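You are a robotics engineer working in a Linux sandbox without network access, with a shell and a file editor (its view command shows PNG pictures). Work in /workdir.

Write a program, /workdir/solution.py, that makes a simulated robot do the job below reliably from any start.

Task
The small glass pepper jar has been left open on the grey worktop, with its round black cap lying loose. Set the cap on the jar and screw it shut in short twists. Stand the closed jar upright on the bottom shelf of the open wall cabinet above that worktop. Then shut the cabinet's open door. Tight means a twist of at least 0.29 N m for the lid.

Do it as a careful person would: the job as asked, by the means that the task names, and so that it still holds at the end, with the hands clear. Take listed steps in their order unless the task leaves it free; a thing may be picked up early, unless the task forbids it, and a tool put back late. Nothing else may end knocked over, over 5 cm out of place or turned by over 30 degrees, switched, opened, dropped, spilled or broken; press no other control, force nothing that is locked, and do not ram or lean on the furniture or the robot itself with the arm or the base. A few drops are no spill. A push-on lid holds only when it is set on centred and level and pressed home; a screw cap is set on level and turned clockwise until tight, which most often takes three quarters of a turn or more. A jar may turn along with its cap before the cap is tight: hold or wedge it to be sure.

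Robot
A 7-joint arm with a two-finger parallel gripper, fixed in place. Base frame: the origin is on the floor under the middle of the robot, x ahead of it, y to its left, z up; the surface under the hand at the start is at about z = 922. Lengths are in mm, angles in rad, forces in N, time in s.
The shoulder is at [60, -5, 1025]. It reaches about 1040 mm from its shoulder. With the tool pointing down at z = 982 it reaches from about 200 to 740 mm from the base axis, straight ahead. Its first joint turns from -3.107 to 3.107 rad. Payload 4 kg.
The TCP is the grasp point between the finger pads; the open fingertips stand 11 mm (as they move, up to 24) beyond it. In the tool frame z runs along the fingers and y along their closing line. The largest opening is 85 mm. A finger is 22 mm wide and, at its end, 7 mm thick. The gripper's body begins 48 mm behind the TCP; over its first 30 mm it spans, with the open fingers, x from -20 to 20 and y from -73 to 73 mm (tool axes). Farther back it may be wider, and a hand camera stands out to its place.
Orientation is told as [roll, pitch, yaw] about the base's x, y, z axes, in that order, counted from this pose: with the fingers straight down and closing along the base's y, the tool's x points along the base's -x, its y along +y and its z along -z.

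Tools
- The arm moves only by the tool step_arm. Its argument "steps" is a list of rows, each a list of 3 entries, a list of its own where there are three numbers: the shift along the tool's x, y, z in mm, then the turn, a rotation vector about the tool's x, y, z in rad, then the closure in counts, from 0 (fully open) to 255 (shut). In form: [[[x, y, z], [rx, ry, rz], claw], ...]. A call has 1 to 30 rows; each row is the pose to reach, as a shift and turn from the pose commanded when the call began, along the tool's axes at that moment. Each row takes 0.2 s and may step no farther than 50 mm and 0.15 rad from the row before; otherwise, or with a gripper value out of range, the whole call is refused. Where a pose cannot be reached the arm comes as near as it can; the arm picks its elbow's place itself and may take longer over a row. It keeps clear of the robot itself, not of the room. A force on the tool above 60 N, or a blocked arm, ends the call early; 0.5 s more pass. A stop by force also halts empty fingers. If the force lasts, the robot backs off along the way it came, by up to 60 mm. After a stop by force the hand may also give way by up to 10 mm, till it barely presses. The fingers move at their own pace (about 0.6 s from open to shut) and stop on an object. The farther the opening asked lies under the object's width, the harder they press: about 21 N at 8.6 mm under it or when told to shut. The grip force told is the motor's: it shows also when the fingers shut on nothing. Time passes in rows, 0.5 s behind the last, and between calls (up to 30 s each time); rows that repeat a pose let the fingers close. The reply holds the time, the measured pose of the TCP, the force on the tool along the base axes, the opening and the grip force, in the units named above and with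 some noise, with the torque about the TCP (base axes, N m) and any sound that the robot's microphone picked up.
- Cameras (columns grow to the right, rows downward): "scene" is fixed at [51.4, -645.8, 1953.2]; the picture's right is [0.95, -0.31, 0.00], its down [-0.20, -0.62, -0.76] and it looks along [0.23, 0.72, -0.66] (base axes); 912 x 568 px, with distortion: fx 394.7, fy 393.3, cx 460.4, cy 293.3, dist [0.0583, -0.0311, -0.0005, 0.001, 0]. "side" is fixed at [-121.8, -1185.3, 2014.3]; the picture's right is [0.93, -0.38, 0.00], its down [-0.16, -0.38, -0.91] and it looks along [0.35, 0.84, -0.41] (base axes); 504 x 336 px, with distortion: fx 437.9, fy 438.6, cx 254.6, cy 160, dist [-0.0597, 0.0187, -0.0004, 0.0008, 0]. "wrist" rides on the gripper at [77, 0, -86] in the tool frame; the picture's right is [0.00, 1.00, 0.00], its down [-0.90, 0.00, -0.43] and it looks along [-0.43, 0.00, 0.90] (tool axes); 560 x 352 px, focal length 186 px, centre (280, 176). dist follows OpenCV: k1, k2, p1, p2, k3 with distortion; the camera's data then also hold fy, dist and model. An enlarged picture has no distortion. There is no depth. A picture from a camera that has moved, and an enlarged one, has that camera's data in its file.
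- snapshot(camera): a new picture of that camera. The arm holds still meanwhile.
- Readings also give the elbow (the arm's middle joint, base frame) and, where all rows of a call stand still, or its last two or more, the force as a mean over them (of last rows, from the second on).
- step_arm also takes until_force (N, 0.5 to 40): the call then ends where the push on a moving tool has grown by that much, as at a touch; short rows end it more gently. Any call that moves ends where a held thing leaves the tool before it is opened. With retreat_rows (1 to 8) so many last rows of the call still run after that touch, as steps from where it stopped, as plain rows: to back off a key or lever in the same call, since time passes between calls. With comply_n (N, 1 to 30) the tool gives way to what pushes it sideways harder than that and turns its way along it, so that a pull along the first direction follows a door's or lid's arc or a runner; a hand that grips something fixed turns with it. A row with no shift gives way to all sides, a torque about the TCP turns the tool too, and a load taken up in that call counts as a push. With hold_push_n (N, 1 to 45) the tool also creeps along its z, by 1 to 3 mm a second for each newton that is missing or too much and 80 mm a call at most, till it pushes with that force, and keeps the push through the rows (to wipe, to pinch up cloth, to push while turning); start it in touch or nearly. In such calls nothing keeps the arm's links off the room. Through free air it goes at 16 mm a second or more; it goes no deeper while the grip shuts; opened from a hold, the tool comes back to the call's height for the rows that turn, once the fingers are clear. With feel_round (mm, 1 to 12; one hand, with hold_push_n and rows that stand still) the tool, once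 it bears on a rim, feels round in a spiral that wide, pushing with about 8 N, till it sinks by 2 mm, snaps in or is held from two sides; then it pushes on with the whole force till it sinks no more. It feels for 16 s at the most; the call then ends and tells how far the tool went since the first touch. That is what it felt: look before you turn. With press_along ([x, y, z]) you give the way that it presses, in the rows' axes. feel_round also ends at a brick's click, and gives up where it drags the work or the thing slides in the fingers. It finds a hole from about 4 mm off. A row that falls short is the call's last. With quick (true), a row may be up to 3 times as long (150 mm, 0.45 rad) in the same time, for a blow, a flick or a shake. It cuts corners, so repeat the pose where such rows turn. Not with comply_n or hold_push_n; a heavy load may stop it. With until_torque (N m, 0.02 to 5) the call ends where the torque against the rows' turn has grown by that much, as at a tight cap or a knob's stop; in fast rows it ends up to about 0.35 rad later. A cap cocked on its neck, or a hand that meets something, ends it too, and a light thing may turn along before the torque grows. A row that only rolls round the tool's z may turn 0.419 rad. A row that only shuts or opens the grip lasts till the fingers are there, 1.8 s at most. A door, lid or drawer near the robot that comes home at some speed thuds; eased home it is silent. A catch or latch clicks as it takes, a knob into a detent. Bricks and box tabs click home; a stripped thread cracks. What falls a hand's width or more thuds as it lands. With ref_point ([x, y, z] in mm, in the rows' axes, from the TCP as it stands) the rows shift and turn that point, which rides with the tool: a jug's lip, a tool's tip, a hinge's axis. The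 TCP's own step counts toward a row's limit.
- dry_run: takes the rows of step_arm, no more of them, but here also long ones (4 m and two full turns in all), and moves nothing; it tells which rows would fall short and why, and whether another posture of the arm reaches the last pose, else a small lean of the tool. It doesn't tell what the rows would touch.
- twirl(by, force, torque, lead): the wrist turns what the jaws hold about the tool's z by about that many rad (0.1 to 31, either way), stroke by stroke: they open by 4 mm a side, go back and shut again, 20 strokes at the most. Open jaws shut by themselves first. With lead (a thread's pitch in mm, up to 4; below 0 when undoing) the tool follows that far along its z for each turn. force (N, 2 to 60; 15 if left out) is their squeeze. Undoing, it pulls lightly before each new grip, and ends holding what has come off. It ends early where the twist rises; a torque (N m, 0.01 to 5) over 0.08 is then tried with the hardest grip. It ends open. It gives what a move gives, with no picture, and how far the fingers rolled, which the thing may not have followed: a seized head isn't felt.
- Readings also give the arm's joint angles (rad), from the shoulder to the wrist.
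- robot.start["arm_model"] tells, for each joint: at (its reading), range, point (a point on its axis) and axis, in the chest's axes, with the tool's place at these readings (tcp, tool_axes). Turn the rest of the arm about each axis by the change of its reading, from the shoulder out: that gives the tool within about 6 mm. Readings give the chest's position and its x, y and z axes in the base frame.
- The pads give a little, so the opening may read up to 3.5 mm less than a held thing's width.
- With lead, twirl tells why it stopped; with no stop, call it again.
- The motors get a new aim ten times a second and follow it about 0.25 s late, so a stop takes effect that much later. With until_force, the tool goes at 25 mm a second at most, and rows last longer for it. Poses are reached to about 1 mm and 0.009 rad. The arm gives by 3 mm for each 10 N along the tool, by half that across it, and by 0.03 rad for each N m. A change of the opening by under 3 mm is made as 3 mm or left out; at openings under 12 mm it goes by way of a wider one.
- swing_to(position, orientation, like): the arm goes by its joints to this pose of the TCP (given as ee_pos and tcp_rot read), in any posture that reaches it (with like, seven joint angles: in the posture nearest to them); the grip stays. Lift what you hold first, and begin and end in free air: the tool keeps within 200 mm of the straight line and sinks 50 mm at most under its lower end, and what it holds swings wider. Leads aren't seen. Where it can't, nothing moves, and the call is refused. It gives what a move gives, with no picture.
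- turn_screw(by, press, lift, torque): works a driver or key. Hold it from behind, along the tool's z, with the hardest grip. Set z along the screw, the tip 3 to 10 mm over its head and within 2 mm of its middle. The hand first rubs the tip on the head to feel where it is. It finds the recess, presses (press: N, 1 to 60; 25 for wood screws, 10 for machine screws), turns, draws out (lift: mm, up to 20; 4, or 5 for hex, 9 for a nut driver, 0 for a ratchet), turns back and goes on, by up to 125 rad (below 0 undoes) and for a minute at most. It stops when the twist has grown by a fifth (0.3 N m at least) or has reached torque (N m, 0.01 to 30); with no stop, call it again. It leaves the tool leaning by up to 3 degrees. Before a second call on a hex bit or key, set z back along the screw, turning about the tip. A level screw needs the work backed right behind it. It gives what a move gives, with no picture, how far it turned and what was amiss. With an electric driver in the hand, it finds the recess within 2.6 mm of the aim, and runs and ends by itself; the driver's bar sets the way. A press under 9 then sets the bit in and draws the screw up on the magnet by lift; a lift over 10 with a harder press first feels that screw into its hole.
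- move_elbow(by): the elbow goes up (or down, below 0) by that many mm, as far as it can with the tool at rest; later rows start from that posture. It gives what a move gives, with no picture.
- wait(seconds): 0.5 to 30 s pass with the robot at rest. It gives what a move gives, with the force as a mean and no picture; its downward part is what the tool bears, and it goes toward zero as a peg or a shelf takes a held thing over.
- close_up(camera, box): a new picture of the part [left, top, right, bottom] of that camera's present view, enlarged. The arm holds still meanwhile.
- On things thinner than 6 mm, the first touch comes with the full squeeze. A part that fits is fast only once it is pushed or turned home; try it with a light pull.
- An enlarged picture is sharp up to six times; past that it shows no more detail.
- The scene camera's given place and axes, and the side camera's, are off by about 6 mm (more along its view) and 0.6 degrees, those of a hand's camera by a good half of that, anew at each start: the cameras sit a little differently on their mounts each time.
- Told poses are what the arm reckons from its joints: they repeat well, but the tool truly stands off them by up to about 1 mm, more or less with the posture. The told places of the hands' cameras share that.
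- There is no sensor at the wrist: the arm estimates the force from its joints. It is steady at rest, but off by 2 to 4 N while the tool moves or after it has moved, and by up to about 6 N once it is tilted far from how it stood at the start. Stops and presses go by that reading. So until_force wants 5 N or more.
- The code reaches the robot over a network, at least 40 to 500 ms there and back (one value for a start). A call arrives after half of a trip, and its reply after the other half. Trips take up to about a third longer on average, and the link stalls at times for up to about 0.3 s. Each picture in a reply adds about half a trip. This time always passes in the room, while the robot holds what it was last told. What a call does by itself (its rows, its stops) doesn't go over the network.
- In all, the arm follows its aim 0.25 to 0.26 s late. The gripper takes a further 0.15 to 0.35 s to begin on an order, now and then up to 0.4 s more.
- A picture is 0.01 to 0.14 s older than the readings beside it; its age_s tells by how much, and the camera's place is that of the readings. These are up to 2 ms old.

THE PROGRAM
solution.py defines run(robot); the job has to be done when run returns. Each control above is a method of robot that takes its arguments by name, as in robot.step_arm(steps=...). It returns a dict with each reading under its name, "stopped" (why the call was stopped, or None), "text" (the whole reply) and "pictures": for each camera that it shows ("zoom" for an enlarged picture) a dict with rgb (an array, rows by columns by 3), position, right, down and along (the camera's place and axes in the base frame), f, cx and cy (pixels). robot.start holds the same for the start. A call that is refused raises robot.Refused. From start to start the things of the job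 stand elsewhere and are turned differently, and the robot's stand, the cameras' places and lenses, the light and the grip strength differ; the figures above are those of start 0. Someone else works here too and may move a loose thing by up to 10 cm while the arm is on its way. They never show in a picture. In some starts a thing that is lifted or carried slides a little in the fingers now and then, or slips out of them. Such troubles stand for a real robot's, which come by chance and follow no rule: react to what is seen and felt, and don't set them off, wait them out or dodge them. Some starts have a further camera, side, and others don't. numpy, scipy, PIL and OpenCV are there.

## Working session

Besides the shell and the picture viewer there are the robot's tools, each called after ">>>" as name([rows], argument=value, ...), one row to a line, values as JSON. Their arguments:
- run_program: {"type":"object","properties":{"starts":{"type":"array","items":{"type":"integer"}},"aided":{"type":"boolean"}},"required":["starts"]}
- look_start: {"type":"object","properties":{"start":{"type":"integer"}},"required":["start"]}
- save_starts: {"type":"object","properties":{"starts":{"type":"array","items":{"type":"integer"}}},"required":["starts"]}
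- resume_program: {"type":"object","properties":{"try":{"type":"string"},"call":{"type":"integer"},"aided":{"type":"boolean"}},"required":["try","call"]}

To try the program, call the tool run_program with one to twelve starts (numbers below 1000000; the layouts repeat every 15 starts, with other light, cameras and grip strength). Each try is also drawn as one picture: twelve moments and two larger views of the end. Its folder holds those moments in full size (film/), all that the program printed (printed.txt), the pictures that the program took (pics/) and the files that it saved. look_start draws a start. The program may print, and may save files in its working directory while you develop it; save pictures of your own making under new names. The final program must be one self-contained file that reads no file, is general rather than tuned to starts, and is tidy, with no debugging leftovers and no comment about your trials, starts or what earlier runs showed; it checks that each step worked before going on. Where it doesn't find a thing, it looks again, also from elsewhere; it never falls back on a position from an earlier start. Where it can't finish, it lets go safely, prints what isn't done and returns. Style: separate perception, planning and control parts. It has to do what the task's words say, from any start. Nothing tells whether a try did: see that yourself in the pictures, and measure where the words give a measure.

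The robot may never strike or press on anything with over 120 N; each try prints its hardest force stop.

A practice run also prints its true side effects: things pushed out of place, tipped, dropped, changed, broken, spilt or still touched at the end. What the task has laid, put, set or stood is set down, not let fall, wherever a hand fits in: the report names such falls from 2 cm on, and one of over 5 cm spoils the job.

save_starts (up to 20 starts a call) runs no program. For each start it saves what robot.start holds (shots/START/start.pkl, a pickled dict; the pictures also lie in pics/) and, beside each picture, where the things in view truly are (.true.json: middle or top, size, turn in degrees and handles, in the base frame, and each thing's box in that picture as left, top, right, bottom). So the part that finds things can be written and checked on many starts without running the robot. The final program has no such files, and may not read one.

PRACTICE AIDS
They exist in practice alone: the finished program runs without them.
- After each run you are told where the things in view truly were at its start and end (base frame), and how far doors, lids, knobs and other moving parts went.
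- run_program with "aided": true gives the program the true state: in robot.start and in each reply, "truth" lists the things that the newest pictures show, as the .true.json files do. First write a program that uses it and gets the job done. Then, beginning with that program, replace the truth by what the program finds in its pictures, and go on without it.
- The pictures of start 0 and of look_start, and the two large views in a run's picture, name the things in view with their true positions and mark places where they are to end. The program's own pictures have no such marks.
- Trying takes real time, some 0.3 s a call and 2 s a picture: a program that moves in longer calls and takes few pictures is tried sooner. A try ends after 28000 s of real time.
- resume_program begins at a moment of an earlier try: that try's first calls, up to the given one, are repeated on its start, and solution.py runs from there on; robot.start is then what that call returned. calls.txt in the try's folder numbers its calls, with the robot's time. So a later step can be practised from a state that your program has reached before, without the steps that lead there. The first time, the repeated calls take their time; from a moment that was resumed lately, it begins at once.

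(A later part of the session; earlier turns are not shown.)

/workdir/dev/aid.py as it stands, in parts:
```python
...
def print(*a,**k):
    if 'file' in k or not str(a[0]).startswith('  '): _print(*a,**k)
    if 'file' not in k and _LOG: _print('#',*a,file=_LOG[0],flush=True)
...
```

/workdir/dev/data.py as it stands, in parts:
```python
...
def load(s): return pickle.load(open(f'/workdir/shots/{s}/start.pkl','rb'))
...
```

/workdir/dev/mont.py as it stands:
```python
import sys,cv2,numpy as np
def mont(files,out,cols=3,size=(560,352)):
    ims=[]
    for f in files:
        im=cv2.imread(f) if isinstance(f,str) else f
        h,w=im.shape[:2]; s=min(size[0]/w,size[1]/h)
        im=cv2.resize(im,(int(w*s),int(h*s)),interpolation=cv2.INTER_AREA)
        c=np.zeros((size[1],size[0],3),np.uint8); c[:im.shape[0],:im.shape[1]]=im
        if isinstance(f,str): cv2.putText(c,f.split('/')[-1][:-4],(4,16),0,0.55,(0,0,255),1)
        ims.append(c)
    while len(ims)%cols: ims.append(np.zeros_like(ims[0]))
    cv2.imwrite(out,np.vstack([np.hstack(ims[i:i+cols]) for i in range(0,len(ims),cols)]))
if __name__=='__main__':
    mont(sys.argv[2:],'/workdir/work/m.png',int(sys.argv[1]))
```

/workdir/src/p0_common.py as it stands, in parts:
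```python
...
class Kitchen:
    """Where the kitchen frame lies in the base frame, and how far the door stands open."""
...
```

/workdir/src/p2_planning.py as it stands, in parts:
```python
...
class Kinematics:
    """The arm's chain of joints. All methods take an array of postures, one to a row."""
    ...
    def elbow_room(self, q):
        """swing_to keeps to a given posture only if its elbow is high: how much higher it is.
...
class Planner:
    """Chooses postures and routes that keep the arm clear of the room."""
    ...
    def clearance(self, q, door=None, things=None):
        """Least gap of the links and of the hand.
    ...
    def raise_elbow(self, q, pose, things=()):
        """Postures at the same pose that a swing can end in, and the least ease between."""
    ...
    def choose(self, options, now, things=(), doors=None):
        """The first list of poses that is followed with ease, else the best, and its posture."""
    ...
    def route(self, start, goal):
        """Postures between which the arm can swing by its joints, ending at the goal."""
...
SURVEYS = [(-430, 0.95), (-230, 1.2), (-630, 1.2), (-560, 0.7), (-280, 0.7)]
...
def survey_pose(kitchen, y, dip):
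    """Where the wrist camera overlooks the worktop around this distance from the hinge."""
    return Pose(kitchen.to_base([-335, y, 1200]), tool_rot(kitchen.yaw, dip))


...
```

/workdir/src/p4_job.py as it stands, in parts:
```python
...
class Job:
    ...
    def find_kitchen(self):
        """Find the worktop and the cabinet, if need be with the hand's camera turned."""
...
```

>>> run_program(starts=[541,556,512,513,514,515,516,517,518,519,520,521])

```text
start 541: the program ran to its end; ended at 372 s after 223 calls; force stops 0; side effects: none; picture: runs/062_start541/film.png
truly, at the start (base frame, mm): spice jar middle [709.0, -438.0, 972.0], turned -138.0 degrees; near wall cabinet left door middle [498.0, 187.0, 1748.0], turned to 90.0 degrees (shut 0.0, open 100.0); lid middle [600.0, -150.0, 931.0], turned 0.0 degrees; range oven dial middle [400.0, 293.0, 852.0], turned to 0.0 degrees (shut 0.0, open 260.0); near base cabinet drawer middle [662.0, -98.0, 772.0], slid to 0.0 (shut 0.0, open 360.0)
truly, at the end (base frame, mm): spice jar middle [876.0, -90.0, 1432.0], turned -105.0 degrees; near wall cabinet left door middle [784.0, -81.0, 1748.0], turned to -0.0 degrees (shut 0.0, open 100.0); lid middle [876.0, -90.0, 1477.0], turned 138.0 degrees; egg cup middle [978.0, -231.0, 1413.0], turned -69.0 degrees; tall glass middle [1034.0, -88.0, 1457.0], turned -110.0 degrees
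truly, parts that move: near wall cabinet left door turns from 0 (shut) to 100 (open) degrees: 90 at the start, -0 to 90 on the way, -0 at the end; range oven dial turns from 0 (shut) to 260 (open) degrees: 0 at the start, 0 to 0 on the way, 0 at the end; near base cabinet drawer slides from 0 (shut) to 360 (open) mm: 0 at the start, 0 to 0 on the way, 0 at the end; impact driver chuck turns from 0 (shut) to 360 (open) degrees: 0 at the start, 0 to 0 on the way, 0 at the end; impact driver trigger slides from 0 (shut) to 7 (open) mm: -0 at the start, -0 to -0 on the way, -0 at the end; impact driver direction switch turns from 0 (shut) to 50 (open) degrees: 0 at the start, 0 to 0 on the way, 0 at the end; near wall cabinet right door turns from 0 (shut) to 100 (open) degrees: 0 at the start, 0 to 0 on the way, 0 at the end; screw organiser lid turns from 0 (shut) to 100 (open) degrees: -0 at the start, -0 to -0 on the way, -0 at the end
The job is done.

start 556: the program ran to its end; ended at 367 s after 218 calls; force stops 0; side effects: none; picture: runs/062_start556/film.png
truly, at the start (base frame, mm): spice jar middle [709.0, -438.0, 972.0], turned -138.0 degrees; near wall cabinet left door middle [498.0, 187.0, 1748.0], turned to 90.0 degrees (shut 0.0, open 100.0); lid middle [600.0, -150.0, 931.0], turned 0.0 degrees; range oven dial middle [400.0, 293.0, 852.0], turned to 0.0 degrees (shut 0.0, open 260.0); near base cabinet drawer middle [662.0, -98.0, 772.0], slid to 0.0 (shut 0.0, open 360.0)
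truly, at the end (base frame, mm): spice jar middle [876.0, -97.0, 1432.0], turned -104.0 degrees; near wall cabinet left door middle [784.0, -81.0, 1748.0], turned to -0.0 degrees (shut 0.0, open 100.0); lid middle [876.0, -97.0, 1477.0], turned 138.0 degrees; egg cup middle [978.0, -231.0, 1413.0], turned -69.0 degrees; tall glass middle [1034.0, -88.0, 1457.0], turned -110.0 degrees
truly, parts that move: near wall cabinet left door turns from 0 (shut) to 100 (open) degrees: 90 at the start, -0 to 90 on the way, -0 at the end; range oven dial turns from 0 (shut) to 260 (open) degrees: 0 at the start, 0 to 0 on the way, 0 at the end; near base cabinet drawer slides from 0 (shut) to 360 (open) mm: 0 at the start, 0 to 0 on the way, 0 at the end; impact driver chuck turns from 0 (shut) to 360 (open) degrees: 0 at the start, 0 to 0 on the way, 0 at the end; screw organiser lid turns from 0 (shut) to 100 (open) degrees: -0 at the start, -0 to -0 on the way, -0 at the end
The job is done.

start 512: the program ran to its end; ended at 411 s after 253 calls; force stops 0; side effects: none; picture: runs/062_start512/film.png
truly, at the start (base frame, mm): spice jar middle [693.0, -249.0, 972.0], turned -29.0 degrees; near wall cabinet left door middle [398.0, 287.0, 1748.0], turned to 90.0 degrees (shut 0.0, open 100.0); lid middle [500.0, -50.0, 931.0], turned 0.0 degrees; near base cabinet drawer middle [562.0, 2.0, 772.0], slid to 0.0 (shut 0.0, open 360.0)
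truly, at the end (base frame, mm): spice jar middle [772.0, 11.0, 1432.0], turned -110.0 degrees; near wall cabinet left door middle [684.0, 19.0, 1748.0], turned to -0.0 degrees (shut 0.0, open 100.0); lid middle [772.0, 11.0, 1477.0], turned 37.0 degrees; egg cup middle [878.0, -131.0, 1413.0], turned -69.0 degrees; tall glass middle [934.0, 12.0, 1457.0], turned -110.0 degrees
truly, parts that move: near wall cabinet left door turns from 0 (shut) to 100 (open) degrees: 90 at the start, -0 to 90 on the way, -0 at the end; near base cabinet drawer slides from 0 (shut) to 360 (open) mm: 0 at the start, 0 to 0 on the way, 0 at the end; impact driver chuck turns from 0 (shut) to 360 (open) degrees: 0 at the start, 0 to 0 on the way, 0 at the end; impact driver trigger slides from 0 (shut) to 7 (open) mm: -0 at the start, -0 to -0 on the way, -0 at the end; impact driver direction switch turns from 0 (shut) to 50 (open) degrees: 0 at the start, 0 to 0 on the way, 0 at the end
The job is done.

start 513: the program ran to its end; ended at 391 s after 227 calls; force stops 0; side effects: none; picture: runs/062_start513/film.png
truly, at the start (base frame, mm): spice jar middle [510.0, -523.0, 972.0], turned 37.0 degrees; near wall cabinet left door middle [555.0, -149.0, 1748.0], turned to 90.0 degrees (shut 0.0, open 100.0); range oven dial middle [561.0, -5.0, 852.0], turned to 0.0 degrees (shut 0.0, open 260.0); range front right knob middle [671.0, 105.0, 852.0], turned to 180.0 degrees (shut 180.0, open 0.0); screw organiser lid middle [833.0, 87.0, 982.0], turned to -0.0 degrees (shut 0.0, open 100.0); screw organiser middle [833.0, 87.0, 952.0], turned 46.0 degrees; range back right knob middle [782.0, 216.0, 852.0], turned to 180.0 degrees (shut 180.0, open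 0.0)
truly, at the end (base frame, mm): spice jar middle [622.0, -615.0, 1432.0], turned 43.0 degrees; near wall cabinet left door middle [568.0, -541.0, 1748.0], turned to -0.0 degrees (shut 0.0, open 100.0); lid middle [622.0, -615.0, 1477.0], turned 85.0 degrees
truly, parts that move: near wall cabinet left door turns from 0 (shut) to 100 (open) degrees: 90 at the start, -0 to 90 on the way, -0 at the end; range oven dial turns from 0 (shut) to 260 (open) degrees: 0 at the start, 0 to 0 on the way, 0 at the end; range front right knob turns from 180 (shut) to 0 (open) degrees: 180 at the start, 180 to 180 on the way, 180 at the end; screw organiser lid turns from 0 (shut) to 100 (open) degrees: -0 at the start, -0 to -0 on the way, -0 at the end; range back right knob turns from 180 (shut) to 0 (open) degrees: 180 at the start, 180 to 180 on the way, 180 at the end; near base cabinet drawer slides from 0 (shut) to 360 (open) mm: 0 at the start, 0 to 0 on the way, 0 at the end
Trouble: no free way for the arm
Trouble: no free way for the arm
The job is done.

start 514: the program ran to its end; ended at 518 s after 265 calls; force stops 0; side effects: none; picture: runs/062_start514/film.png
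truly, at the start (base frame, mm): spice jar middle [571.0, -468.0, 972.0], turned 43.0 degrees; near wall cabinet left door middle [591.0, -43.0, 1748.0], turned to 90.0 degrees (shut 0.0, open 100.0); lid middle [424.0, -354.0, 931.0], turned -45.0 degrees; range oven dial middle [596.0, 101.0, 852.0], turned to 0.0 degrees (shut 0.0, open 260.0)
truly, at the end (base frame, mm): spice jar middle [657.0, -510.0, 1432.0], turned -58.0 degrees; near wall cabinet left door middle [603.0, -434.0, 1748.0], turned to -0.0 degrees (shut 0.0, open 100.0); lid middle [657.0, -510.0, 1477.0], turned -24.0 degrees
truly, parts that move: near wall cabinet left door turns from 0 (shut) to 100 (open) degrees: 90 at the start, -0 to 90 on the way, -0 at the end; range oven dial turns from 0 (shut) to 260 (open) degrees: 0 at the start, 0 to 0 on the way, 0 at the end; near base cabinet drawer slides from 0 (shut) to 360 (open) mm: 0 at the start, 0 to 0 on the way, 0 at the end; screw organiser lid turns from 0 (shut) to 100 (open) degrees: -0 at the start, -0 to -0 on the way, -0 at the end
The job is done.

start 515: the program ran to its end; ended at 354 s after 216 calls; force stops 0; side effects: none; picture: runs/062_start515/film.png
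truly, at the start (base frame, mm): spice jar middle [717.0, -228.0, 972.0], turned 119.0 degrees; near wall cabinet left door middle [448.0, 237.0, 1748.0], turned to 90.0 degrees (shut 0.0, open 100.0); lid middle [550.0, -100.0, 931.0], turned 0.0 degrees; near base cabinet drawer middle [612.0, -48.0, 772.0], slid to 0.0 (shut 0.0, open 360.0)
truly, at the end (base frame, mm): spice jar middle [828.0, -41.0, 1432.0], turned 136.0 degrees; near wall cabinet left door middle [734.0, -31.0, 1748.0], turned to -0.0 degrees (shut 0.0, open 100.0); lid middle [828.0, -41.0, 1477.0], turned 133.0 degrees
truly, parts that move: near wall cabinet left door turns from 0 (shut) to 100 (open) degrees: 90 at the start, -0 to 90 on the way, -0 at the end; near base cabinet drawer slides from 0 (shut) to 360 (open) mm: 0 at the start, 0 to 0 on the way, 0 at the end; impact driver chuck turns from 0 (shut) to 360 (open) degrees: 0 at the start, 0 to 0 on the way, 0 at the end
The job is done.

start 516: the program ran to its end; ended at 385 s after 244 calls; force stops 0; side effects: none; picture: runs/062_start516/film.png
truly, at the start (base frame, mm): spice jar middle [800.0, -206.0, 972.0], turned -114.0 degrees; near wall cabinet left door middle [498.0, 187.0, 1748.0], turned to 90.0 degrees (shut 0.0, open 100.0); lid middle [600.0, -150.0, 931.0], turned 0.0 degrees; near base cabinet drawer middle [662.0, -98.0, 772.0], slid to 0.0 (shut 0.0, open 360.0)
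truly, at the end (base frame, mm): spice jar middle [877.0, -95.0, 1432.0], turned -105.0 degrees; near wall cabinet left door middle [784.0, -81.0, 1748.0], turned to -0.0 degrees (shut 0.0, open 100.0); lid middle [877.0, -95.0, 1477.0], turned 119.0 degrees
truly, parts that move: near wall cabinet left door turns from 0 (shut) to 100 (open) degrees: 90 at the start, 0 to 90 on the way, -0 at the end; near base cabinet drawer slides from 0 (shut) to 360 (open) mm: 0 at the start, 0 to 0 on the way, 0 at the end; impact driver chuck turns from 0 (shut) to 360 (open) degrees: 0 at the start, 0 to 0 on the way, 0 at the end; impact driver trigger slides from 0 (shut) to 7 (open) mm: -0 at the start, -0 to -0 on the way, -0 at the end; impact driver direction switch turns from 0 (shut) to 50 (open) degrees: 0 at the start, 0 to 0 on the way, 0 at the end; screw organiser lid turns from 0 (shut) to 100 (open) degrees: -0 at the start, -0 to -0 on the way, -0 at the end
Trouble: stopped in row 7: the held thing left the tool; the commanded pose is now the measured one
The job is done.

start 517: the program ran to its end; ended at 352 s after 222 calls; force stops 0; side effects: none; picture: runs/062_start517/film.png
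truly, at the start (base frame, mm): spice jar middle [578.0, -199.0, 972.0], turned 141.0 degrees; near wall cabinet left door middle [448.0, 237.0, 1748.0], turned to 90.0 degrees (shut 0.0, open 100.0); lid middle [550.0, -100.0, 931.0], turned 0.0 degrees; near base cabinet drawer middle [612.0, -48.0, 772.0], slid to 0.0 (shut 0.0, open 360.0)
truly, at the end (base frame, mm): spice jar middle [826.0, -43.0, 1432.0], turned 165.0 degrees; near wall cabinet left door middle [734.0, -31.0, 1748.0], turned to -0.0 degrees (shut 0.0, open 100.0); lid middle [826.0, -43.0, 1477.0], turned 136.0 degrees; tall glass middle [984.0, -38.0, 1457.0], turned -110.0 degrees
truly, parts that move: near wall cabinet left door turns from 0 (shut) to 100 (open) degrees: 90 at the start, 0 to 90 on the way, -0 at the end; near base cabinet drawer slides from 0 (shut) to 360 (open) mm: 0 at the start, 0 to 0 on the way, 0 at the end
The job is done.

start 518: the program ran to its end; ended at 381 s after 222 calls; force stops 0; side effects: none; picture: runs/062_start518/film.png
truly, at the start (base frame, mm): spice jar middle [689.0, -47.0, 972.0], turned -90.0 degrees; near wall cabinet left door middle [448.0, 337.0, 1748.0], turned to 90.0 degrees (shut 0.0, open 100.0); lid middle [550.0, 0.0, 931.0], turned 0.0 degrees; near base cabinet drawer middle [612.0, 52.0, 772.0], slid to 0.0 (shut 0.0, open 360.0)
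truly, at the end (base frame, mm): spice jar middle [826.0, 56.0, 1432.0], turned -93.0 degrees; near wall cabinet left door middle [734.0, 69.0, 1748.0], turned to -0.0 degrees (shut 0.0, open 100.0); lid middle [826.0, 56.0, 1477.0], turned 115.0 degrees
truly, parts that move: near wall cabinet left door turns from 0 (shut) to 100 (open) degrees: 90 at the start, -0 to 90 on the way, -0 at the end; near base cabinet drawer slides from 0 (shut) to 360 (open) mm: 0 at the start, 0 to 0 on the way, 0 at the end; impact driver chuck turns from 0 (shut) to 360 (open) degrees: 0 at the start, 0 to 0 on the way, 0 at the end; impact driver trigger slides from 0 (shut) to 7 (open) mm: -0 at the start, -0 to -0 on the way, -0 at the end
The job is done.

start 519: the program ran to its end; ended at 403 s after 218 calls; force stops 0; side effects: none; picture: runs/062_start519/film.png
truly, at the start (base frame, mm): spice jar middle [787.0, -158.0, 972.0], turned -120.0 degrees; near wall cabinet left door middle [448.0, 237.0, 1748.0], turned to 90.0 degrees (shut 0.0, open 100.0); lid middle [550.0, -100.0, 931.0], turned 0.0 degrees; near base cabinet drawer middle [612.0, -48.0, 772.0], slid to 0.0 (shut 0.0, open 360.0)
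truly, at the end (base frame, mm): spice jar middle [827.0, -52.0, 1432.0], turned -110.0 degrees; near wall cabinet left door middle [734.0, -31.0, 1748.0], turned to -0.0 degrees (shut 0.0, open 100.0); lid middle [827.0, -52.0, 1477.0], turned 134.0 degrees; egg cup middle [928.0, -181.0, 1413.0], turned -69.0 degrees; tall glass middle [984.0, -38.0, 1457.0], turned -110.0 degrees
truly, parts that move: near wall cabinet left door turns from 0 (shut) to 100 (open) degrees: 90 at the start, 0 to 90 on the way, -0 at the end; near base cabinet drawer slides from 0 (shut) to 360 (open) mm: 0 at the start, 0 to 0 on the way, 0 at the end
The job is done.

start 520: the program ran to its end; ended at 367 s after 214 calls; force stops 0; side effects: none; picture: runs/062_start520/film.png
truly, at the start (base frame, mm): spice jar middle [590.0, -315.0, 972.0], turned 143.0 degrees; near wall cabinet left door middle [448.0, 237.0, 1748.0], turned to 90.0 degrees (shut 0.0, open 100.0); lid middle [550.0, -100.0, 931.0], turned 0.0 degrees; near base cabinet drawer middle [612.0, -48.0, 772.0], slid to 0.0 (shut 0.0, open 360.0)
truly, at the end (base frame, mm): spice jar middle [823.0, -35.0, 1432.0], turned 169.0 degrees; near wall cabinet left door middle [734.0, -31.0, 1748.0], turned to -0.0 degrees (shut 0.0, open 100.0); lid middle [823.0, -35.0, 1477.0], turned 130.0 degrees; tall glass middle [984.0, -38.0, 1457.0], turned -110.0 degrees
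truly, parts that move: near wall cabinet left door turns from 0 (shut) to 100 (open) degrees: 90 at the start, -0 to 90 on the way, -0 at the end; near base cabinet drawer slides from 0 (shut) to 360 (open) mm: 0 at the start, 0 to 0 on the way, 0 at the end; impact driver chuck turns from 0 (shut) to 360 (open) degrees: 0 at the start, 0 to 0 on the way, 0 at the end
The job is done.

start 521: the program ran to its end; ended at 364 s after 217 calls; force stops 0; side effects: none; picture: runs/062_start521/film.png
truly, at the start (base frame, mm): spice jar middle [651.0, -155.0, 972.0], turned -127.0 degrees; near wall cabinet bottom shelf top [898.0, -308.0, 1382.0], turned -90.0 degrees; near wall cabinet left door middle [448.0, 237.0, 1748.0], turned to 90.0 degrees (shut 0.0, open 100.0); lid middle [550.0, -100.0, 931.0], turned 0.0 degrees; near base cabinet drawer middle [612.0, -48.0, 772.0], slid to 0.0 (shut 0.0, open 360.0)
truly, at the end (base frame, mm): spice jar middle [828.0, -48.0, 1432.0], turned -116.0 degrees; near wall cabinet left door middle [734.0, -31.0, 1748.0], turned to -0.0 degrees (shut 0.0, open 100.0); lid middle [828.0, -48.0, 1477.0], turned 132.0 degrees
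truly, parts that move: near wall cabinet left door turns from 0 (shut) to 100 (open) degrees: 90 at the start, -0 to 90 on the way, -0 at the end; near base cabinet drawer slides from 0 (shut) to 360 (open) mm: 0 at the start, 0 to 0 on the way, 0 at the end
The job is done.
```

```bash
cd /workdir && grep -n -B12 -A12 "no free way" runs/062_start513/log.txt | cut -c1-220 | head -70; echo; grep -h "^#   elbow" runs/062_*/log.txt | awk '{print $NF}' | sort -n | tail -5; grep -c move_elbow runs/062_*/log.txt
```

```text
1-1 next_step/find_kitchen/move t 0.9 p [490.0, 82.6, 1129.3] F [-0.1, -0.1, 0.0] M [0.01, -0.01, 0.01] w 85.1 0.1 q [-2.26 -0.78 -1.36  1.21 -0.84  1.97 -2.57]  mean force: [0.01, -0.02, -0.01]
2-2 find_kitchen/look/look snapshot wrist 
3-3 find_kitchen/find_kitchen/look_from_afar snapshot scene 
4-4 find_kitchen/find_kitchen/look_from_afar snapshot side 
5-#   kitchen [ 744.87 -327.93   -0.79] 123.55069202715472
6:# Trouble: no free way for the arm
7-5 next_step/withdraw/grip t 10.1 p [490.0, 82.6, 1129.3] F [0.0, 0.0, 0.0] M [0.01, 0.0, 0.0] w 85.1 0.1 q [-2.26 -0.78 -1.36  1.21 -0.84  1.97 -2.57]  mean force: [-0.01, -0.02, 0.02]
8:# Trouble: no free way for the arm
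9-6 next_step/withdraw/grip t 14.6 p [490.0, 82.6, 1129.3] F [0.1, 0.0, -0.1] M [-0.01, 0.0, 0.01] w 85.1 0.1 q [-2.26 -0.78 -1.36  1.21 -0.84  1.97 -2.57]  mean force: [-0.03, 0.02, 0.01]
10-7 swing/swing_part/swing t 19.8 p [482.8, 148.5, 1125.8] F [0.3, -0.7, -1.3] M [0.27, -0.07, -0.04] w 85.1 0.1 q [-2.1  -0.75 -1.37  1.26 -0.87  1.91 -2.42] want [-2.11 -0.75 -1.38  1.26 -0.87  1.91 -2.43] 
11-8 swing/swing_part/swing t 21.9 p [351.6, 176.8, 1105.5] F [-0.2, -1.4, -1.6] M [0.51, -0.12, -0.05] w 85.1 0.1 q [-2.01 -0.46 -1.85  1.42 -0.5   1.89 -2.23] want [-1.99 -0.5  -1.77  1.42 -0.53  1.92 -2.19] 
12-9 swing/swing_part/swing t 23.8 p [255.0, 238.5, 1149.9] F [-3.6, 1.4, -2.3] M [0.0, -0.29, -0.04] w 85.1 0.1 q [-1.91 -0.19 -2.22  1.46 -0.43  1.87 -1.84] want [-2.02 -0.17 -2.37  1.46 -0.4   1.86 -1.87] 
13-10 swing/swing_part/swing t 26.2 p [120.9, 248.5, 1213.8] F [-2.0, -0.8, -0.5] M [0.19, -0.31, -0.18] w 85.1 0.0 q [-1.86  0.17 -2.83  1.5  -0.25  1.78 -1.6 ] want [-2.05  0.16 -2.97  1.51 -0.28  1.79 -1.56] 
14-11 swing/swing_part/swing t 29.0 p [179.2, 216.4, 1144.5] F [-2.8, -1.4, -1.0] M [0.07, -0.44, -0.17] w 85.1 0.0 q [-1.32  0.07 -2.09  1.63 -0.2   1.72 -1.51] want [-1.41  0.07 -2.17  1.63 -0.2   1.72 -1.49] 
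15-12 swing/swing_part/swing t 31.8 p [210.2, 165.2, 1093.0] F [-0.3, -0.3, 0.0] M [0.07, -0.17, -0.01] w 85.1 0.1 q [-0.77 -0.02 -1.38  1.75 -0.12  1.66 -1.43] want [-0.77 -0.02 -1.38  1.75 -0.12  1.66 -1.42] 
16-13 swing/swing_part/swing t 34.6 p [225.2, 103.3, 1077.0] F [-1.7, -0.3, 0.0] M [0.3, -0.49, 0.02] w 85.1 0.1 q [-0.12 -0.12 -0.58  1.87 -0.05  1.59 -1.36] want [-0.13 -0.12 -0.58  1.87 -0.05  1.59 -1.35] 
17-14 swing/swing_part/swing t 36.9 p [330.7, -77.1, 1237.4] F [2.5, -2.2, 0.1] M [0.44, 0.13, 0.25] w 85.1 0.1 q [ 0.08 -0.53 -0.09  1.86  0.45  1.23 -1.44] want [ 0.12 -0.53 -0.07  1.86  0.48  1.24 -1.47] 
18-15 swing/swing_part/swing t 39.7 p [301.5, -240.9, 1242.4] F [1.1, -1.7, 2.1] M [0.41, 0.09, 0.24] w 85.1 0.1 q [ 0.2  -0.55  0.46  1.77  0.5   1.21 -0.76] want [ 0.18 -0.54  0.45  1.77  0.48  1.2  -0.75] 
19-16 swing/swing_part/swing t 42.6 p [204.1, -394.8, 1199.9] F [2.3, -1.9, 2.3] M [0.52, 0.27, 0.01] w 85.1 0.0 q [ 0.26 -0.56  0.98  1.68  0.49  1.16 -0.04] want [ 0.24 -0.56  0.98  1.68  0.48  1.16 -0.03] 
20-#   elbow [1.27 2.83 1.24] 3

9
10
12
16
16
runs/062_start512/log.txt:4
runs/062_start513/log.txt:4
runs/062_start514/log.txt:5
runs/062_start515/log.txt:4
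runs/062_start516/log.txt:4
runs/062_start517/log.txt:4
runs/062_start518/log.txt:5
runs/062_start519/log.txt:4
runs/062_start520/log.txt:4
runs/062_start521/log.txt:4
runs/062_start541/log.txt:5
runs/062_start556/log.txt:4
```

```bash
cd /workdir && grep -n "^#\|swing" runs/062_start514/log.txt | grep -v "spot\|jar \[" | cut -c1-200 | head -150
```

```text
5:#   kitchen [ 795.9  -222.32   -0.77] 129.17368129519184
6:5 swing/swing_part/swing t 11.3 p [274.8, -186.2, 1077.1] F [-0.1, -0.5, -0.1] M [0.11, 0.11, 0.06] w 85.2 0.1 q [-1.74 -0.11 -0.8   1.83 -0.18  1.36 -2.05] want [-1.82 -0.12 -0.86  1.83 -0.19  1.36
7:6 swing/swing_part/swing t 16.1 p [348.6, -333.3, 1133.8] F [-1.3, -0.3, 0.2] M [0.28, 0.02, -0.02] w 85.2 0.0 q [-1.03 -0.1  -0.23  1.85  0.14  0.78 -0.79] want [-1.03 -0.11 -0.23  1.86  0.13  0.78
8:7 swing/swing_part/swing t 18.9 p [260.8, -318.8, 1081.6] F [-1.2, -1.0, -0.5] M [0.24, -0.15, -0.04] w 85.2 0.0 q [-0.45 -0.18  0.45  2.    0.17  0.86 -0.48] want [-0.43 -0.18  0.47  1.99  0.17  0.
9:8 swing/swing_part/swing t 21.1 p [255.8, -296.8, 1200.6] F [-0.7, -1.7, 0.5] M [0.34, -0.01, -0.06] w 85.2 0.1 q [-0.11 -0.46  0.56  1.81  0.31  1.1  -0.12] want [-0.09 -0.46  0.57  1.81  0.32  1.1
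10:#   elbow [-1.42 -3.07 -0.58] 3
11:#   begin [-0.09 -0.46  0.57  1.81  0.32  1.11 -0.13] [-0.11 -0.46  0.56  1.81  0.31  1.1  -0.12]
15:#   door 90.0
18:#   survey [ 569.58 -470.94] [ 422.87 -354.51] [ 790.25 -233.35    0.  ] -0.7885714285714287 0
19:12 swing/swing_part/swing t 30.8 p [538.4, -402.2, 1103.8] F [-2.6, -2.3, -1.8] M [0.36, -0.15, 0.06] w 85.2 0.0 q [ 0.19  0.42  0.94  1.66  0.21  0.47 -0.73] want [ 0.2   0.42  0.96  1.66  0.2   0
20:#   elbow [ 1.95  2.51 -1.07] 3
21:#   begin [ 0.2   0.42  0.96  1.66  0.2   0.46 -0.72] [ 0.19  0.42  0.94  1.66  0.21  0.47 -0.73]
38:26 swing/swing_part/swing t 61.6 p [553.8, -182.7, 1136.3] F [-1.9, -2.8, 0.1] M [0.57, -0.15, 0.16] w 85.2 0.0 q [ 1.14  0.28  1.53  1.81  0.15  0.59 -0.65] want [ 1.15  0.29  1.56  1.82  0.13  0.
39:27 swing/swing_part/swing t 64.5 p [543.3, -290.0, 1142.3] F [-0.6, -2.2, -1.0] M [0.51, -0.1, -0.04] w 85.2 0.1 q [ 0.47  0.32  1.03  1.55  0.19  0.83 -0.46] want [ 0.48  0.32  1.05  1.55  0.16  0
40:28 swing/swing_part/swing t 67.3 p [489.1, -405.0, 1149.8] F [-1.3, -1.9, 0.9] M [0.52, -0.1, -0.11] w 85.2 0.0 q [-0.2   0.36  0.54  1.29  0.21  1.07 -0.26] want [-0.19  0.36  0.55  1.29  0.2   1.
41:29 swing/swing_part/swing t 69.9 p [423.0, -354.5, 1054.6] F [-0.6, -1.3, -0.3] M [0.16, -0.19, 0.02] w 85.2 0.1 q [-0.77  0.48  0.    1.2   0.01  1.46  0.  ] want [-0.78  0.48 -0.    1.2   0.    1
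42:#   elbow [-0.71 -1.3  -0.23] 2
43:#   begin [-0.78  0.48 -0.    1.2   0.    1.46  0.  ] [-0.77  0.48  0.    1.2   0.01  1.46  0.  ]
48:#   cap [ 423.91 -356.84  922.  ] [-0.02  0.03 -0.2 ] [-0.04  0.01 -0.  ] 0.96
53:#   cap [ 423.96 -354.4   922.  ] [-1.6   1.08  0.58] [-0.16 -0.05  0.  ] 0.98
59:#   cap [ 424.01 -354.4   922.  ] [-1.33  0.92  0.62] [-0.19 -0.11 -0.04] 0.98
64:#   cap [ 424.02 -354.43  922.  ] [-1.55  1.21  0.97] [-0.1  -0.06 -0.01] 0.96
69:#   held [ 0.34  0.23 22.74] 0.94 0.96
74:#   held [ 0.23  0.83 16.46] 0.78 1.0
81:#   hook True 1024.3 [-0.11  0.   17.72]
105:78 swing/swing_part/swing t 175.8 p [532.2, -278.4, 1107.2] F [0.2, -1.9, -1.4] M [0.23, -0.05, -0.06] w 85.2 0.0 q [-0.56  0.6  -0.05  0.83  0.03  1.72  0.49] want [-0.56  0.6  -0.05  0.83  0.03 
106:#   elbow [-0.72  0.09  0.45] 1
107:#   begin [-0.56  0.6  -0.05  0.83  0.03  1.71  0.49] [-0.56  0.6  -0.05  0.83  0.03  1.72  0.49]
127:#   palm at 975.8 [-3.4  2.4 47.7]
129:#   twisted [ 1.5 -3.5 51. ]
132:99 swing/swing_part/swing t 208.5 p [533.1, -280.4, 1107.0] F [-0.7, -1.7, -1.3] M [0.21, -0.16, -0.05] w 85.2 0.1 q [-0.5   0.6   0.09  0.82 -0.05  1.72  0.53] want [-0.5   0.6   0.08  0.82 -0.05
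133:#   elbow [-1.57 -1.26  0.5 ] 2
134:#   begin [-0.5   0.6   0.08  0.82 -0.05  1.72  0.53] [-0.5   0.6   0.09  0.82 -0.05  1.72  0.53]
153:#   palm at 975.8 [-4.4  0.7 46.6]
155:#   twisted [ 2.7 -3.7 50.5]
158:119 swing/swing_part/swing t 240.1 p [535.1, -284.6, 1107.1] F [-1.0, -1.6, 0.0] M [0.16, -0.23, 0.05] w 85.2 0.1 q [-0.51  0.61  0.08  0.81 -0.04  1.72  0.53] want [-0.51  0.61  0.07  0.81 -0.04 
159:#   elbow [-0.22 -0.19  0.07] 0
160:#   begin [-0.51  0.61  0.07  0.81 -0.04  1.72  0.53] [-0.51  0.61  0.08  0.81 -0.04  1.72  0.53]
179:#   palm at 975.8 [-4.9  3.1 47.1]
181:#   twisted [ 3.6 -4.6 51.8]
184:139 swing/swing_part/swing t 271.5 p [535.5, -287.0, 1107.2] F [-0.3, -1.5, -0.9] M [0.17, -0.06, -0.04] w 85.2 0.1 q [-0.51  0.62  0.1   0.79 -0.06  1.74  0.54] want [-0.52  0.62  0.07  0.79 -0.0
185:#   elbow [-2.54 -1.67  0.96] 3
186:#   begin [-0.52  0.62  0.07  0.79 -0.04  1.73  0.53] [-0.51  0.62  0.1   0.79 -0.06  1.74  0.54]
206:#   palm at 975.7 [-0.7 -0.1 47.5]
208:#   twisted [-2.2 -4.  53.4]
211:160 swing/swing_part/swing t 303.9 p [537.4, -291.5, 1107.5] F [0.8, -1.0, -1.5] M [0.07, 0.08, 0.03] w 85.2 0.1 q [-0.52  0.63  0.06  0.77 -0.03  1.74  0.52] want [-0.52  0.63  0.07  0.77 -0.04  
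212:#   elbow [-0.04 -0.02  0.02] 0
213:#   begin [-0.52  0.63  0.07  0.77 -0.04  1.74  0.52] [-0.52  0.63  0.06  0.77 -0.03  1.74  0.52]
233:#   palm at 975.8 [-4.1  1.5 54.3]
235:#   tested False [ 2.1 -0.9 52.4]
238:181 swing/swing_part/swing t 344.9 p [536.8, -296.9, 1107.6] F [0.1, -0.7, -1.0] M [0.0, -0.05, -0.02] w 85.2 0.1 q [-0.58  0.64 -0.05  0.75  0.03  1.75  0.48] want [-0.59  0.64 -0.07  0.75  0.04 
239:#   elbow [-1.17 -2.02 -0.14] 2
240:#   begin [-0.59  0.64 -0.07  0.75  0.04  1.75  0.48] [-0.58  0.64 -0.05  0.75  0.03  1.75  0.48]
259:#   palm at 975.5 [-2.7  1.  46.7]
261:#   twisted [ 1.9 -2.2 48.5]
264:201 swing/swing_part/swing t 375.9 p [539.4, -298.0, 1107.2] F [-0.7, -0.5, -2.1] M [-0.07, -0.17, -0.02] w 85.2 0.0 q [-0.53  0.65  0.07  0.73 -0.04  1.76  0.52] want [-0.54  0.65  0.05  0.74 -0.
265:#   elbow [-1.56 -1.42  0.44] 2
266:#   begin [-0.54  0.65  0.05  0.74 -0.03  1.76  0.52] [-0.53  0.65  0.07  0.73 -0.04  1.76  0.52]
287:#   palm at 975.5 [-1.6 -0.1 54.3]
289:#   tested True [-0.7 -1.1  3.3]
292:223 swing/swing_part/swing t 412.8 p [695.9, -339.9, 1096.9] F [-3.2, -1.6, 0.8] M [0.4, -0.29, 0.17] w 85.2 0.0 q [-0.71  0.61 -0.5   1.13  0.54  0.86 -0.12] want [-0.72  0.61 -0.52  1.13  0.56  
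293:224 swing/swing_part/swing t 416.3 p [593.8, -480.3, 1086.5] F [-3.7, -1.1, -1.0] M [0.39, -0.32, 0.41] w 85.2 0.1 q [-1.34  0.58 -0.74  1.63  1.    0.04 -0.31] want [-1.35  0.59 -0.75  1.63  1.07
294:225 swing/swing_part/swing t 419.8 p [465.4, -303.7, 1104.3] F [-1.8, -0.4, -1.6] M [0.4, -0.19, 0.23] w 85.2 0.2 q [-1.95  0.55 -0.94  2.13  1.57 -0.8  -0.61] want [-1.97  0.57 -0.99  2.13  1.59 
295:#   elbow [-7.69 -4.99 -4.66] 10
296:#   begin [-1.97  0.57 -0.99  2.13  1.59 -0.77 -0.62] [-1.95  0.55 -0.94  2.13  1.57 -0.8  -0.61]
309:#   at shelf False
316:#   on shelf 0.8253585784349023 [ 4  0 -2]
321:#   door 90.0
323:246 swing/swing_part/swing t 463.2 p [616.9, -358.7, 1296.9] F [-2.6, 0.0, -0.5] M [0.4, -0.19, 0.17] w 0.0 19.8 q [-1.5   0.36 -1.17  1.42  0.43  0.43 -0.27] want [-1.52  0.37 -1.21  1.42  0.49  
324:247 swing/swing_part/swing t 466.0 p [697.5, -346.4, 1146.6] F [-2.9, -1.8, -1.1] M [0.46, -0.31, 0.38] w 0.0 19.5 q [-1.09  0.52 -0.71  1.5  -0.07  0.19  0.16] want [-1.08  0.52 -0.69  1.5  -0.1 
325:248 swing/swing_part/swing t 469.9 p [644.1, -570.0, 1134.1] F [-2.1, -1.4, -1.0] M [0.5, 0.08, 0.25] w 0.0 19.4 q [-0.63  0.73  0.01  1.54 -0.57 -0.76  1.02] want [-0.66  0.73 -0.04  1.54 -0.57 -
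326:249 swing/swing_part/swing swing_to REFUSED it found no way there; nothing moved want [-0.23  0.93  0.62  1.58 -1.04 -1.75  1.91]
327:250 swing_part/swing_part/swing t 472.9 p [546.3, -582.9, 1208.0] F [-2.7, 0.1, -3.3] M [0.2, 0.31, 0.19] w 0.0 19.6 q [-0.45  0.83  0.28  1.56 -0.8  -1.27  1.48] want [-0.43  0.83  0.31  1.56 -0.
328:251 swing_part/swing_part/swing t 475.5 p [464.5, -472.5, 1309.7] F [-1.8, 1.1, -4.4] M [0.26, 0.57, 0.26] w 0.0 19.3 q [-0.24  0.93  0.61  1.58 -1.04 -1.75  1.91] want [-0.23  0.93  0.62  1.58 -1
334:#   elbow [-0.39  0.12  1.42] 1
335:#   begin [ 0.05  1.29  1.35  1.59 -1.47 -1.18  1.74] [ 0.05  1.29  1.35  1.59 -1.47 -1.18  1.74]
343:#   door True -1.5728273034533478 1
346:#   handle 0.7724118188896283
347:# The job is done.
```

```bash
cd /workdir && cat dev/lib.py | head -30; grep -h "^1 next_step/find_kitchen" runs/0[456]*/log.txt | sed 's/.* p //; s/ F .* q / /; s/mean.*//' | sort | uniq | head -80; grep -l "no free way" runs/*/printed.txt
```

```text
import sys; sys.path.insert(0,'/workdir/dev')
import glob,time
for _f in sorted(glob.glob('/workdir/src/p[0-9]*.py')): exec(compile(open(_f).read(),_f,'exec'))
import data
from mont import mont
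np.set_printoptions(suppress=True,precision=2,linewidth=160)
[370.2, -52.7, 1129.5] [ 1.69 -0.51  1.21  1.62  0.48  1.7   2.68]  
[370.2, -52.9, 1129.0] [ 1.69 -0.51  1.21  1.62  0.48  1.7   2.68]  
[370.3, -52.9, 1129.4] [ 1.69 -0.51  1.21  1.62  0.48  1.7   2.68]  
[370.3, -53.8, 1128.7] [ 1.7  -0.51  1.22  1.62  0.48  1.7   2.68]  
[370.4, -51.1, 1128.8] [ 1.69 -0.5   1.22  1.62  0.47  1.69  2.68]  
[370.5, -47.8, 1129.4] [-2.14 -0.52 -1.22  1.57 -0.49  1.75 -2.27]  
[370.5, -50.2, 1129.1] [ 1.7  -0.5   1.22  1.62  0.47  1.7   2.68]  
[370.6, -49.4, 1129.3] [ 1.7  -0.5   1.22  1.62  0.47  1.69  2.68]  
[370.6, -50.4, 1129.3] [ 1.7  -0.5   1.22  1.62  0.47  1.7   2.68]  
[370.7, -50.5, 1129.3] [ 1.7  -0.5   1.22  1.62  0.47  1.69  2.68]  
[370.8, -48.9, 1129.4] [-2.14 -0.52 -1.22  1.57 -0.49  1.74 -2.27]  
[370.9, -48.4, 1129.3] [-2.14 -0.52 -1.22  1.57 -0.49  1.74 -2.27]  
[370.9, -50.0, 1129.3] [ 1.7  -0.5   1.22  1.62  0.47  1.69  2.68]  
[371.0, -49.8, 1129.6] [ 1.69 -0.5   1.22  1.62  0.47  1.69  2.68]  
[371.3, -48.5, 1129.5] [-2.14 -0.52 -1.22  1.57 -0.49  1.74 -2.27]  
[372.0, -37.5, 1129.5] [-0.06 -0.    0.07  1.59  0.    1.55 -3.02]  
[372.9, 3.7, 1128.8] [-1.93 -0.46 -1.26  1.57 -0.45  1.71 -2.5 ]  
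[373.4, 3.6, 1129.4] [-1.93 -0.47 -1.26  1.57 -0.45  1.71 -2.5 ]  
[373.5, 3.6, 1129.3] [-1.93 -0.47 -1.26  1.57 -0.45  1.71 -2.5 ]  
[484.9, -115.1, 1129.5] [ 0.03  0.31  0.45  1.24 -0.13  1.62 -2.75]  
[485.3, -115.1, 1128.9] [ 0.03  0.31  0.45  1.24 -0.13  1.62 -2.75]  
[486.4, -109.4, 1129.3] [ 0.05  0.31  0.46  1.24 -0.14  1.62 -2.76]  
[486.5, -108.8, 1129.2] [ 0.05  0.31  0.46  1.24 -0.14  1.62 -2.76]  
[486.6, -108.7, 1129.0] [ 0.05  0.31  0.46  1.24 -0.14  1.62 -2.76]  
[487.8, -102.4, 1129.4] [ 0.06  0.31  0.45  1.24 -0.13  1.62 -2.78]  
[488.3, -103.2, 1129.7] [ 0.06  0.31  0.45  1.24 -0.13  1.62 -2.78]  
[489.1, -96.7, 1129.2] [-0.03  0.3   0.29  1.24 -0.09  1.61 -2.84]  
[489.2, -96.7, 1129.4] [-0.03  0.3   0.29  1.24 -0.09  1.61 -2.84]  
[489.3, -97.1, 1129.2] [-0.03  0.3   0.29  1.24 -0.09  1.61 -2.84]  
[489.5, -96.9, 1129.3] [-0.03  0.3   0.29  1.24 -0.09  1.61 -2.84]  
[489.9, 82.6, 1129.1] [-2.26 -0.78 -1.36  1.21 -0.84  1.97 -2.56]  
[490.0, 82.6, 1129.3] [-2.26 -0.78 -1.36  1.21 -0.84  1.97 -2.57]  
[490.0, 83.0, 1129.3] [-2.26 -0.78 -1.36  1.21 -0.84  1.97 -2.57]  
[490.3, 83.0, 1128.9] [-2.26 -0.78 -1.36  1.21 -0.84  1.97 -2.56]  
[490.9, 73.4, 1129.5] [-0.4   0.43 -0.94  1.22  0.35  1.66  2.67]  
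[491.3, -83.8, 1129.6] [-0.01  0.3   0.28  1.24 -0.08  1.61 -2.87]  
[491.3, -84.1, 1129.6] [-0.01  0.3   0.28  1.24 -0.08  1.61 -2.87]  
[491.4, -84.9, 1129.5] [-0.01  0.3   0.28  1.24 -0.08  1.61 -2.87]  
[491.5, -84.6, 1129.0] [-0.01  0.3   0.28  1.24 -0.08  1.61 -2.87]  
[491.5, 73.4, 1129.2] [-0.4   0.43 -0.95  1.21  0.35  1.66  2.67]  
[491.6, -84.8, 1129.2] [-0.01  0.3   0.28  1.24 -0.08  1.61 -2.87]  
[491.7, 73.4, 1129.6] [-0.4   0.43 -0.95  1.21  0.35  1.66  2.67]  
[491.8, 73.4, 1129.4] [-0.4   0.43 -0.94  1.21  0.35  1.66  2.67]  
[491.9, -83.9, 1129.5] [-0.01  0.3   0.28  1.24 -0.08  1.61 -2.87]  
[491.9, -84.7, 1130.0] [-0.01  0.3   0.28  1.23 -0.08  1.61 -2.87]  
[491.9, 73.5, 1129.1] [-0.4   0.43 -0.95  1.21  0.35  1.66  2.67]  
[491.9, 73.7, 1129.7] [-0.4   0.43 -0.95  1.21  0.35  1.66  2.67]  
[492.1, -84.5, 1130.0] [-0.01  0.3   0.28  1.23 -0.08  1.61 -2.87]  
[492.9, -77.0, 1129.4] [ 0.07  0.31  0.37  1.24 -0.11  1.62 -2.86]  
[493.2, -76.9, 1129.0] [ 0.07  0.31  0.37  1.24 -0.11  1.62 -2.86]  
runs/062_start513/printed.txt
```

View /workdir/runs/062_start513/film.png

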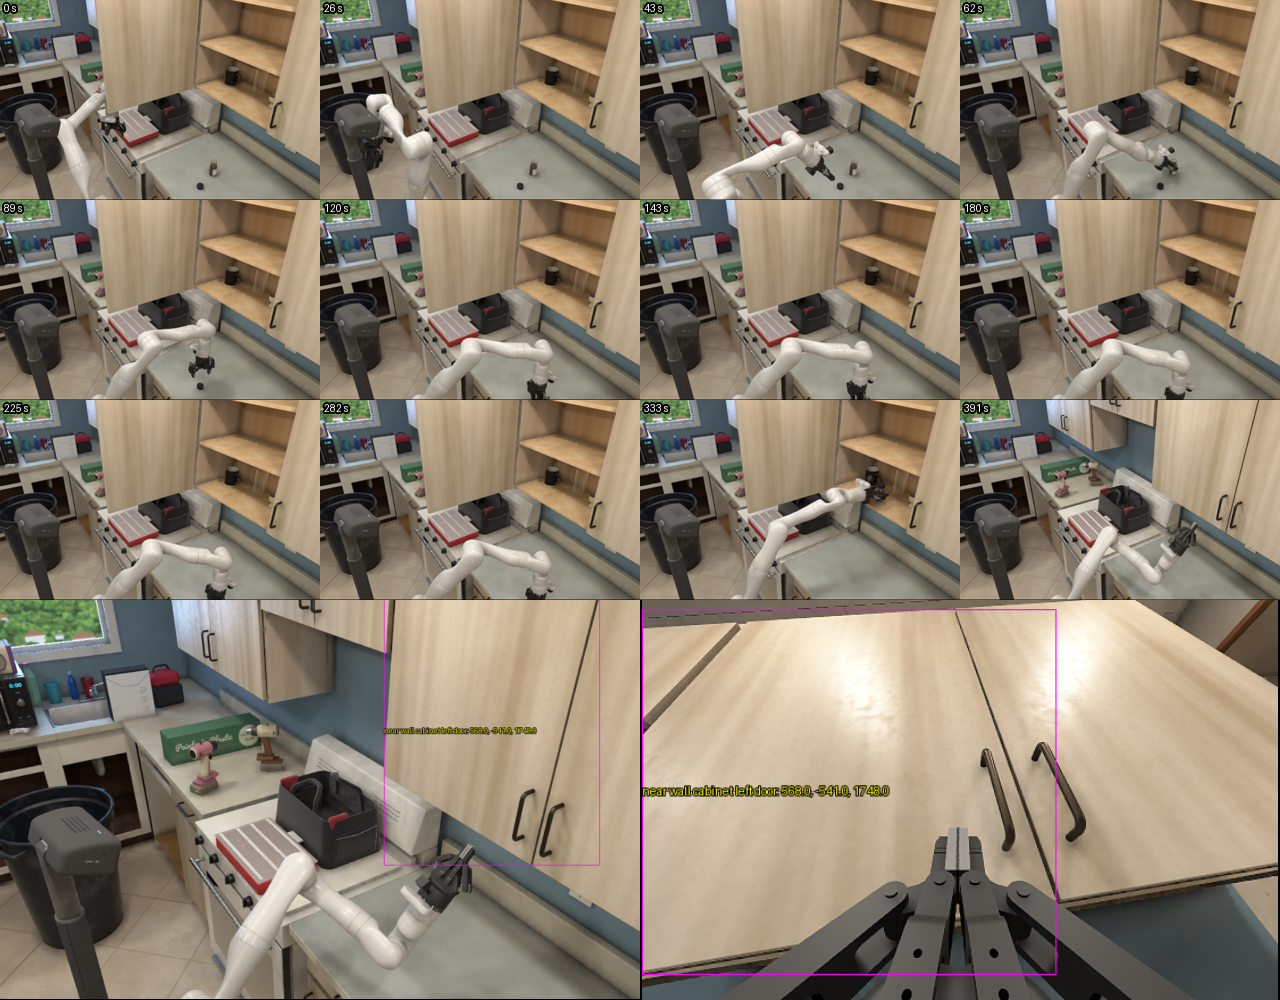

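```bash
cd /workdir && cat > /tmp/rt.py <<'EOF'
exec(open('/workdir/dev/lib.py').read())
import pickle,re,sys
arm=Kinematics(pickle.load(open('/workdir/shots/3/start.pkl','rb')))
cases=[]
for f in sorted(glob.glob('/workdir/runs/0[456]*/log.txt')):
    s=int(re.search(r'start(\d+)',f).group(1))
    if s%15 not in [int(a) for a in sys.argv[1].split(',')]: continue
    t=open(f).read()
    m=re.search(r'^1 next_step/find_kitchen.* q \[([^\]]*)\]',t,re.M); k=re.search(r'#   kitchen \[([^\]]*)\]',t)
    if m and k: cases.append((s,np.array(m.group(1).split(),float),np.array(k.group(1).split(),float)))
for s,q,k in cases:
    kit=Kitchen(*k); pl=Planner(arm,kit)
    y,dip=SURVEYS[0]
    poses,post=pl.choose([[survey_pose(kit,y+a,dip) for a in (0,st)] for st in (130,-130)],q)
    goal=pl.raise_elbow(post[None],poses[0])[0][0]
    ok=[];t0=time.time();L=[]
    for i in range(int(sys.argv[2])):
        try: r=pl.route(q,goal); ok.append(1); L.append(np.abs(np.diff([q]+r,axis=0))[:,:6].sum())
        except Trouble: ok.append(0)
    print(s,q,k,'clear',np.array(pl.clearance(q[None])).ravel(),'elbow',arm.elbow_room(q[None]),'goal',goal,sum(ok),len(ok),'%.1fs'%((time.time()-t0)/len(ok)),np.round(L,1),flush=True)
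EOF
python3 /tmp/rt.py 3,4 8
```

```text
303 [-2.26 -0.78 -1.36  1.21 -0.84  1.97 -2.57] [ 750.88 -336.84   -0.78] clear [14.74 39.27] elbow [-86.13] goal [-2.68  0.61 -2.05  1.6   0.61  1.19 -0.1 ] 8 8 3.1s [7.4 8.8 8.3 7.8 8.5 6.7 8.1 9.1]
304 [-2.14 -0.52 -1.22  1.57 -0.49  1.75 -2.27] [ 788.39 -235.33   -0.79] clear [79.49 97.83] elbow [-38.63] goal [-0.1  -0.47  0.57  1.82  0.33  1.11 -0.14] 8 8 1.5s [7.  6.8 6.9 7.4 6.8 6.4 6.4 7.2]
408 [-2.26 -0.78 -1.36  1.21 -0.84  1.97 -2.56] [ 751.1  -332.56   -0.77] clear [16.49 41.76] elbow [-86.13] goal [-2.66  0.61 -2.05  1.6   0.61  1.2  -0.09] 8 8 3.0s [7.4 9.5 8.3 7.8 8.5 7.5 6.6 9. ]
409 [-2.14 -0.52 -1.22  1.57 -0.49  1.74 -2.27] [ 790.99 -233.31   -0.78] clear [79.49 96.87] elbow [-38.63] goal [-0.09 -0.46  0.59  1.81  0.33  1.11 -0.12] 8 8 1.4s [7.1 6.8 6.9 7.4 6.8 6.4 6.4 6.6]
423 [-2.26 -0.78 -1.36  1.21 -0.84  1.97 -2.56] [ 756.98 -335.35   -0.78] clear [10.04 33.86] elbow [-86.13] goal [-2.67  0.6  -2.05  1.6   0.6   1.19 -0.11] 8 8 2.9s [7.4 8.8 8.3 7.5 8.5 6.6 8.3 7.7]
424 [-2.14 -0.52 -1.22  1.57 -0.49  1.74 -2.27] [ 787.68 -236.8    -0.78] clear [79.49 92.06] elbow [-38.63] goal [-0.11 -0.46  0.6   1.81  0.31  1.1  -0.09] 8 8 1.3s [7.  7.1 6.9 7.4 6.8 6.4 6.4 6.6]
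513 [-2.26 -0.78 -1.36  1.21 -0.84  1.97 -2.57] [ 744.87 -327.93   -0.79] clear [ 6.89 36.61] elbow [-86.13] goal [ 0.22 -0.55  0.97  1.68  0.47  1.15 -0.02] 2 8 2.6s [12.9 13.3]
514 [-2.14 -0.52 -1.22  1.57 -0.49  1.74 -2.27] [ 795.9  -222.32   -0.77] clear [ 79.49 103.89] elbow [-38.63] goal [-0.09 -0.46  0.57  1.81  0.33  1.11 -0.14] 8 8 1.5s [6.9 6.8 6.9 7.4 6.8 6.4 6.4 6.6]
```

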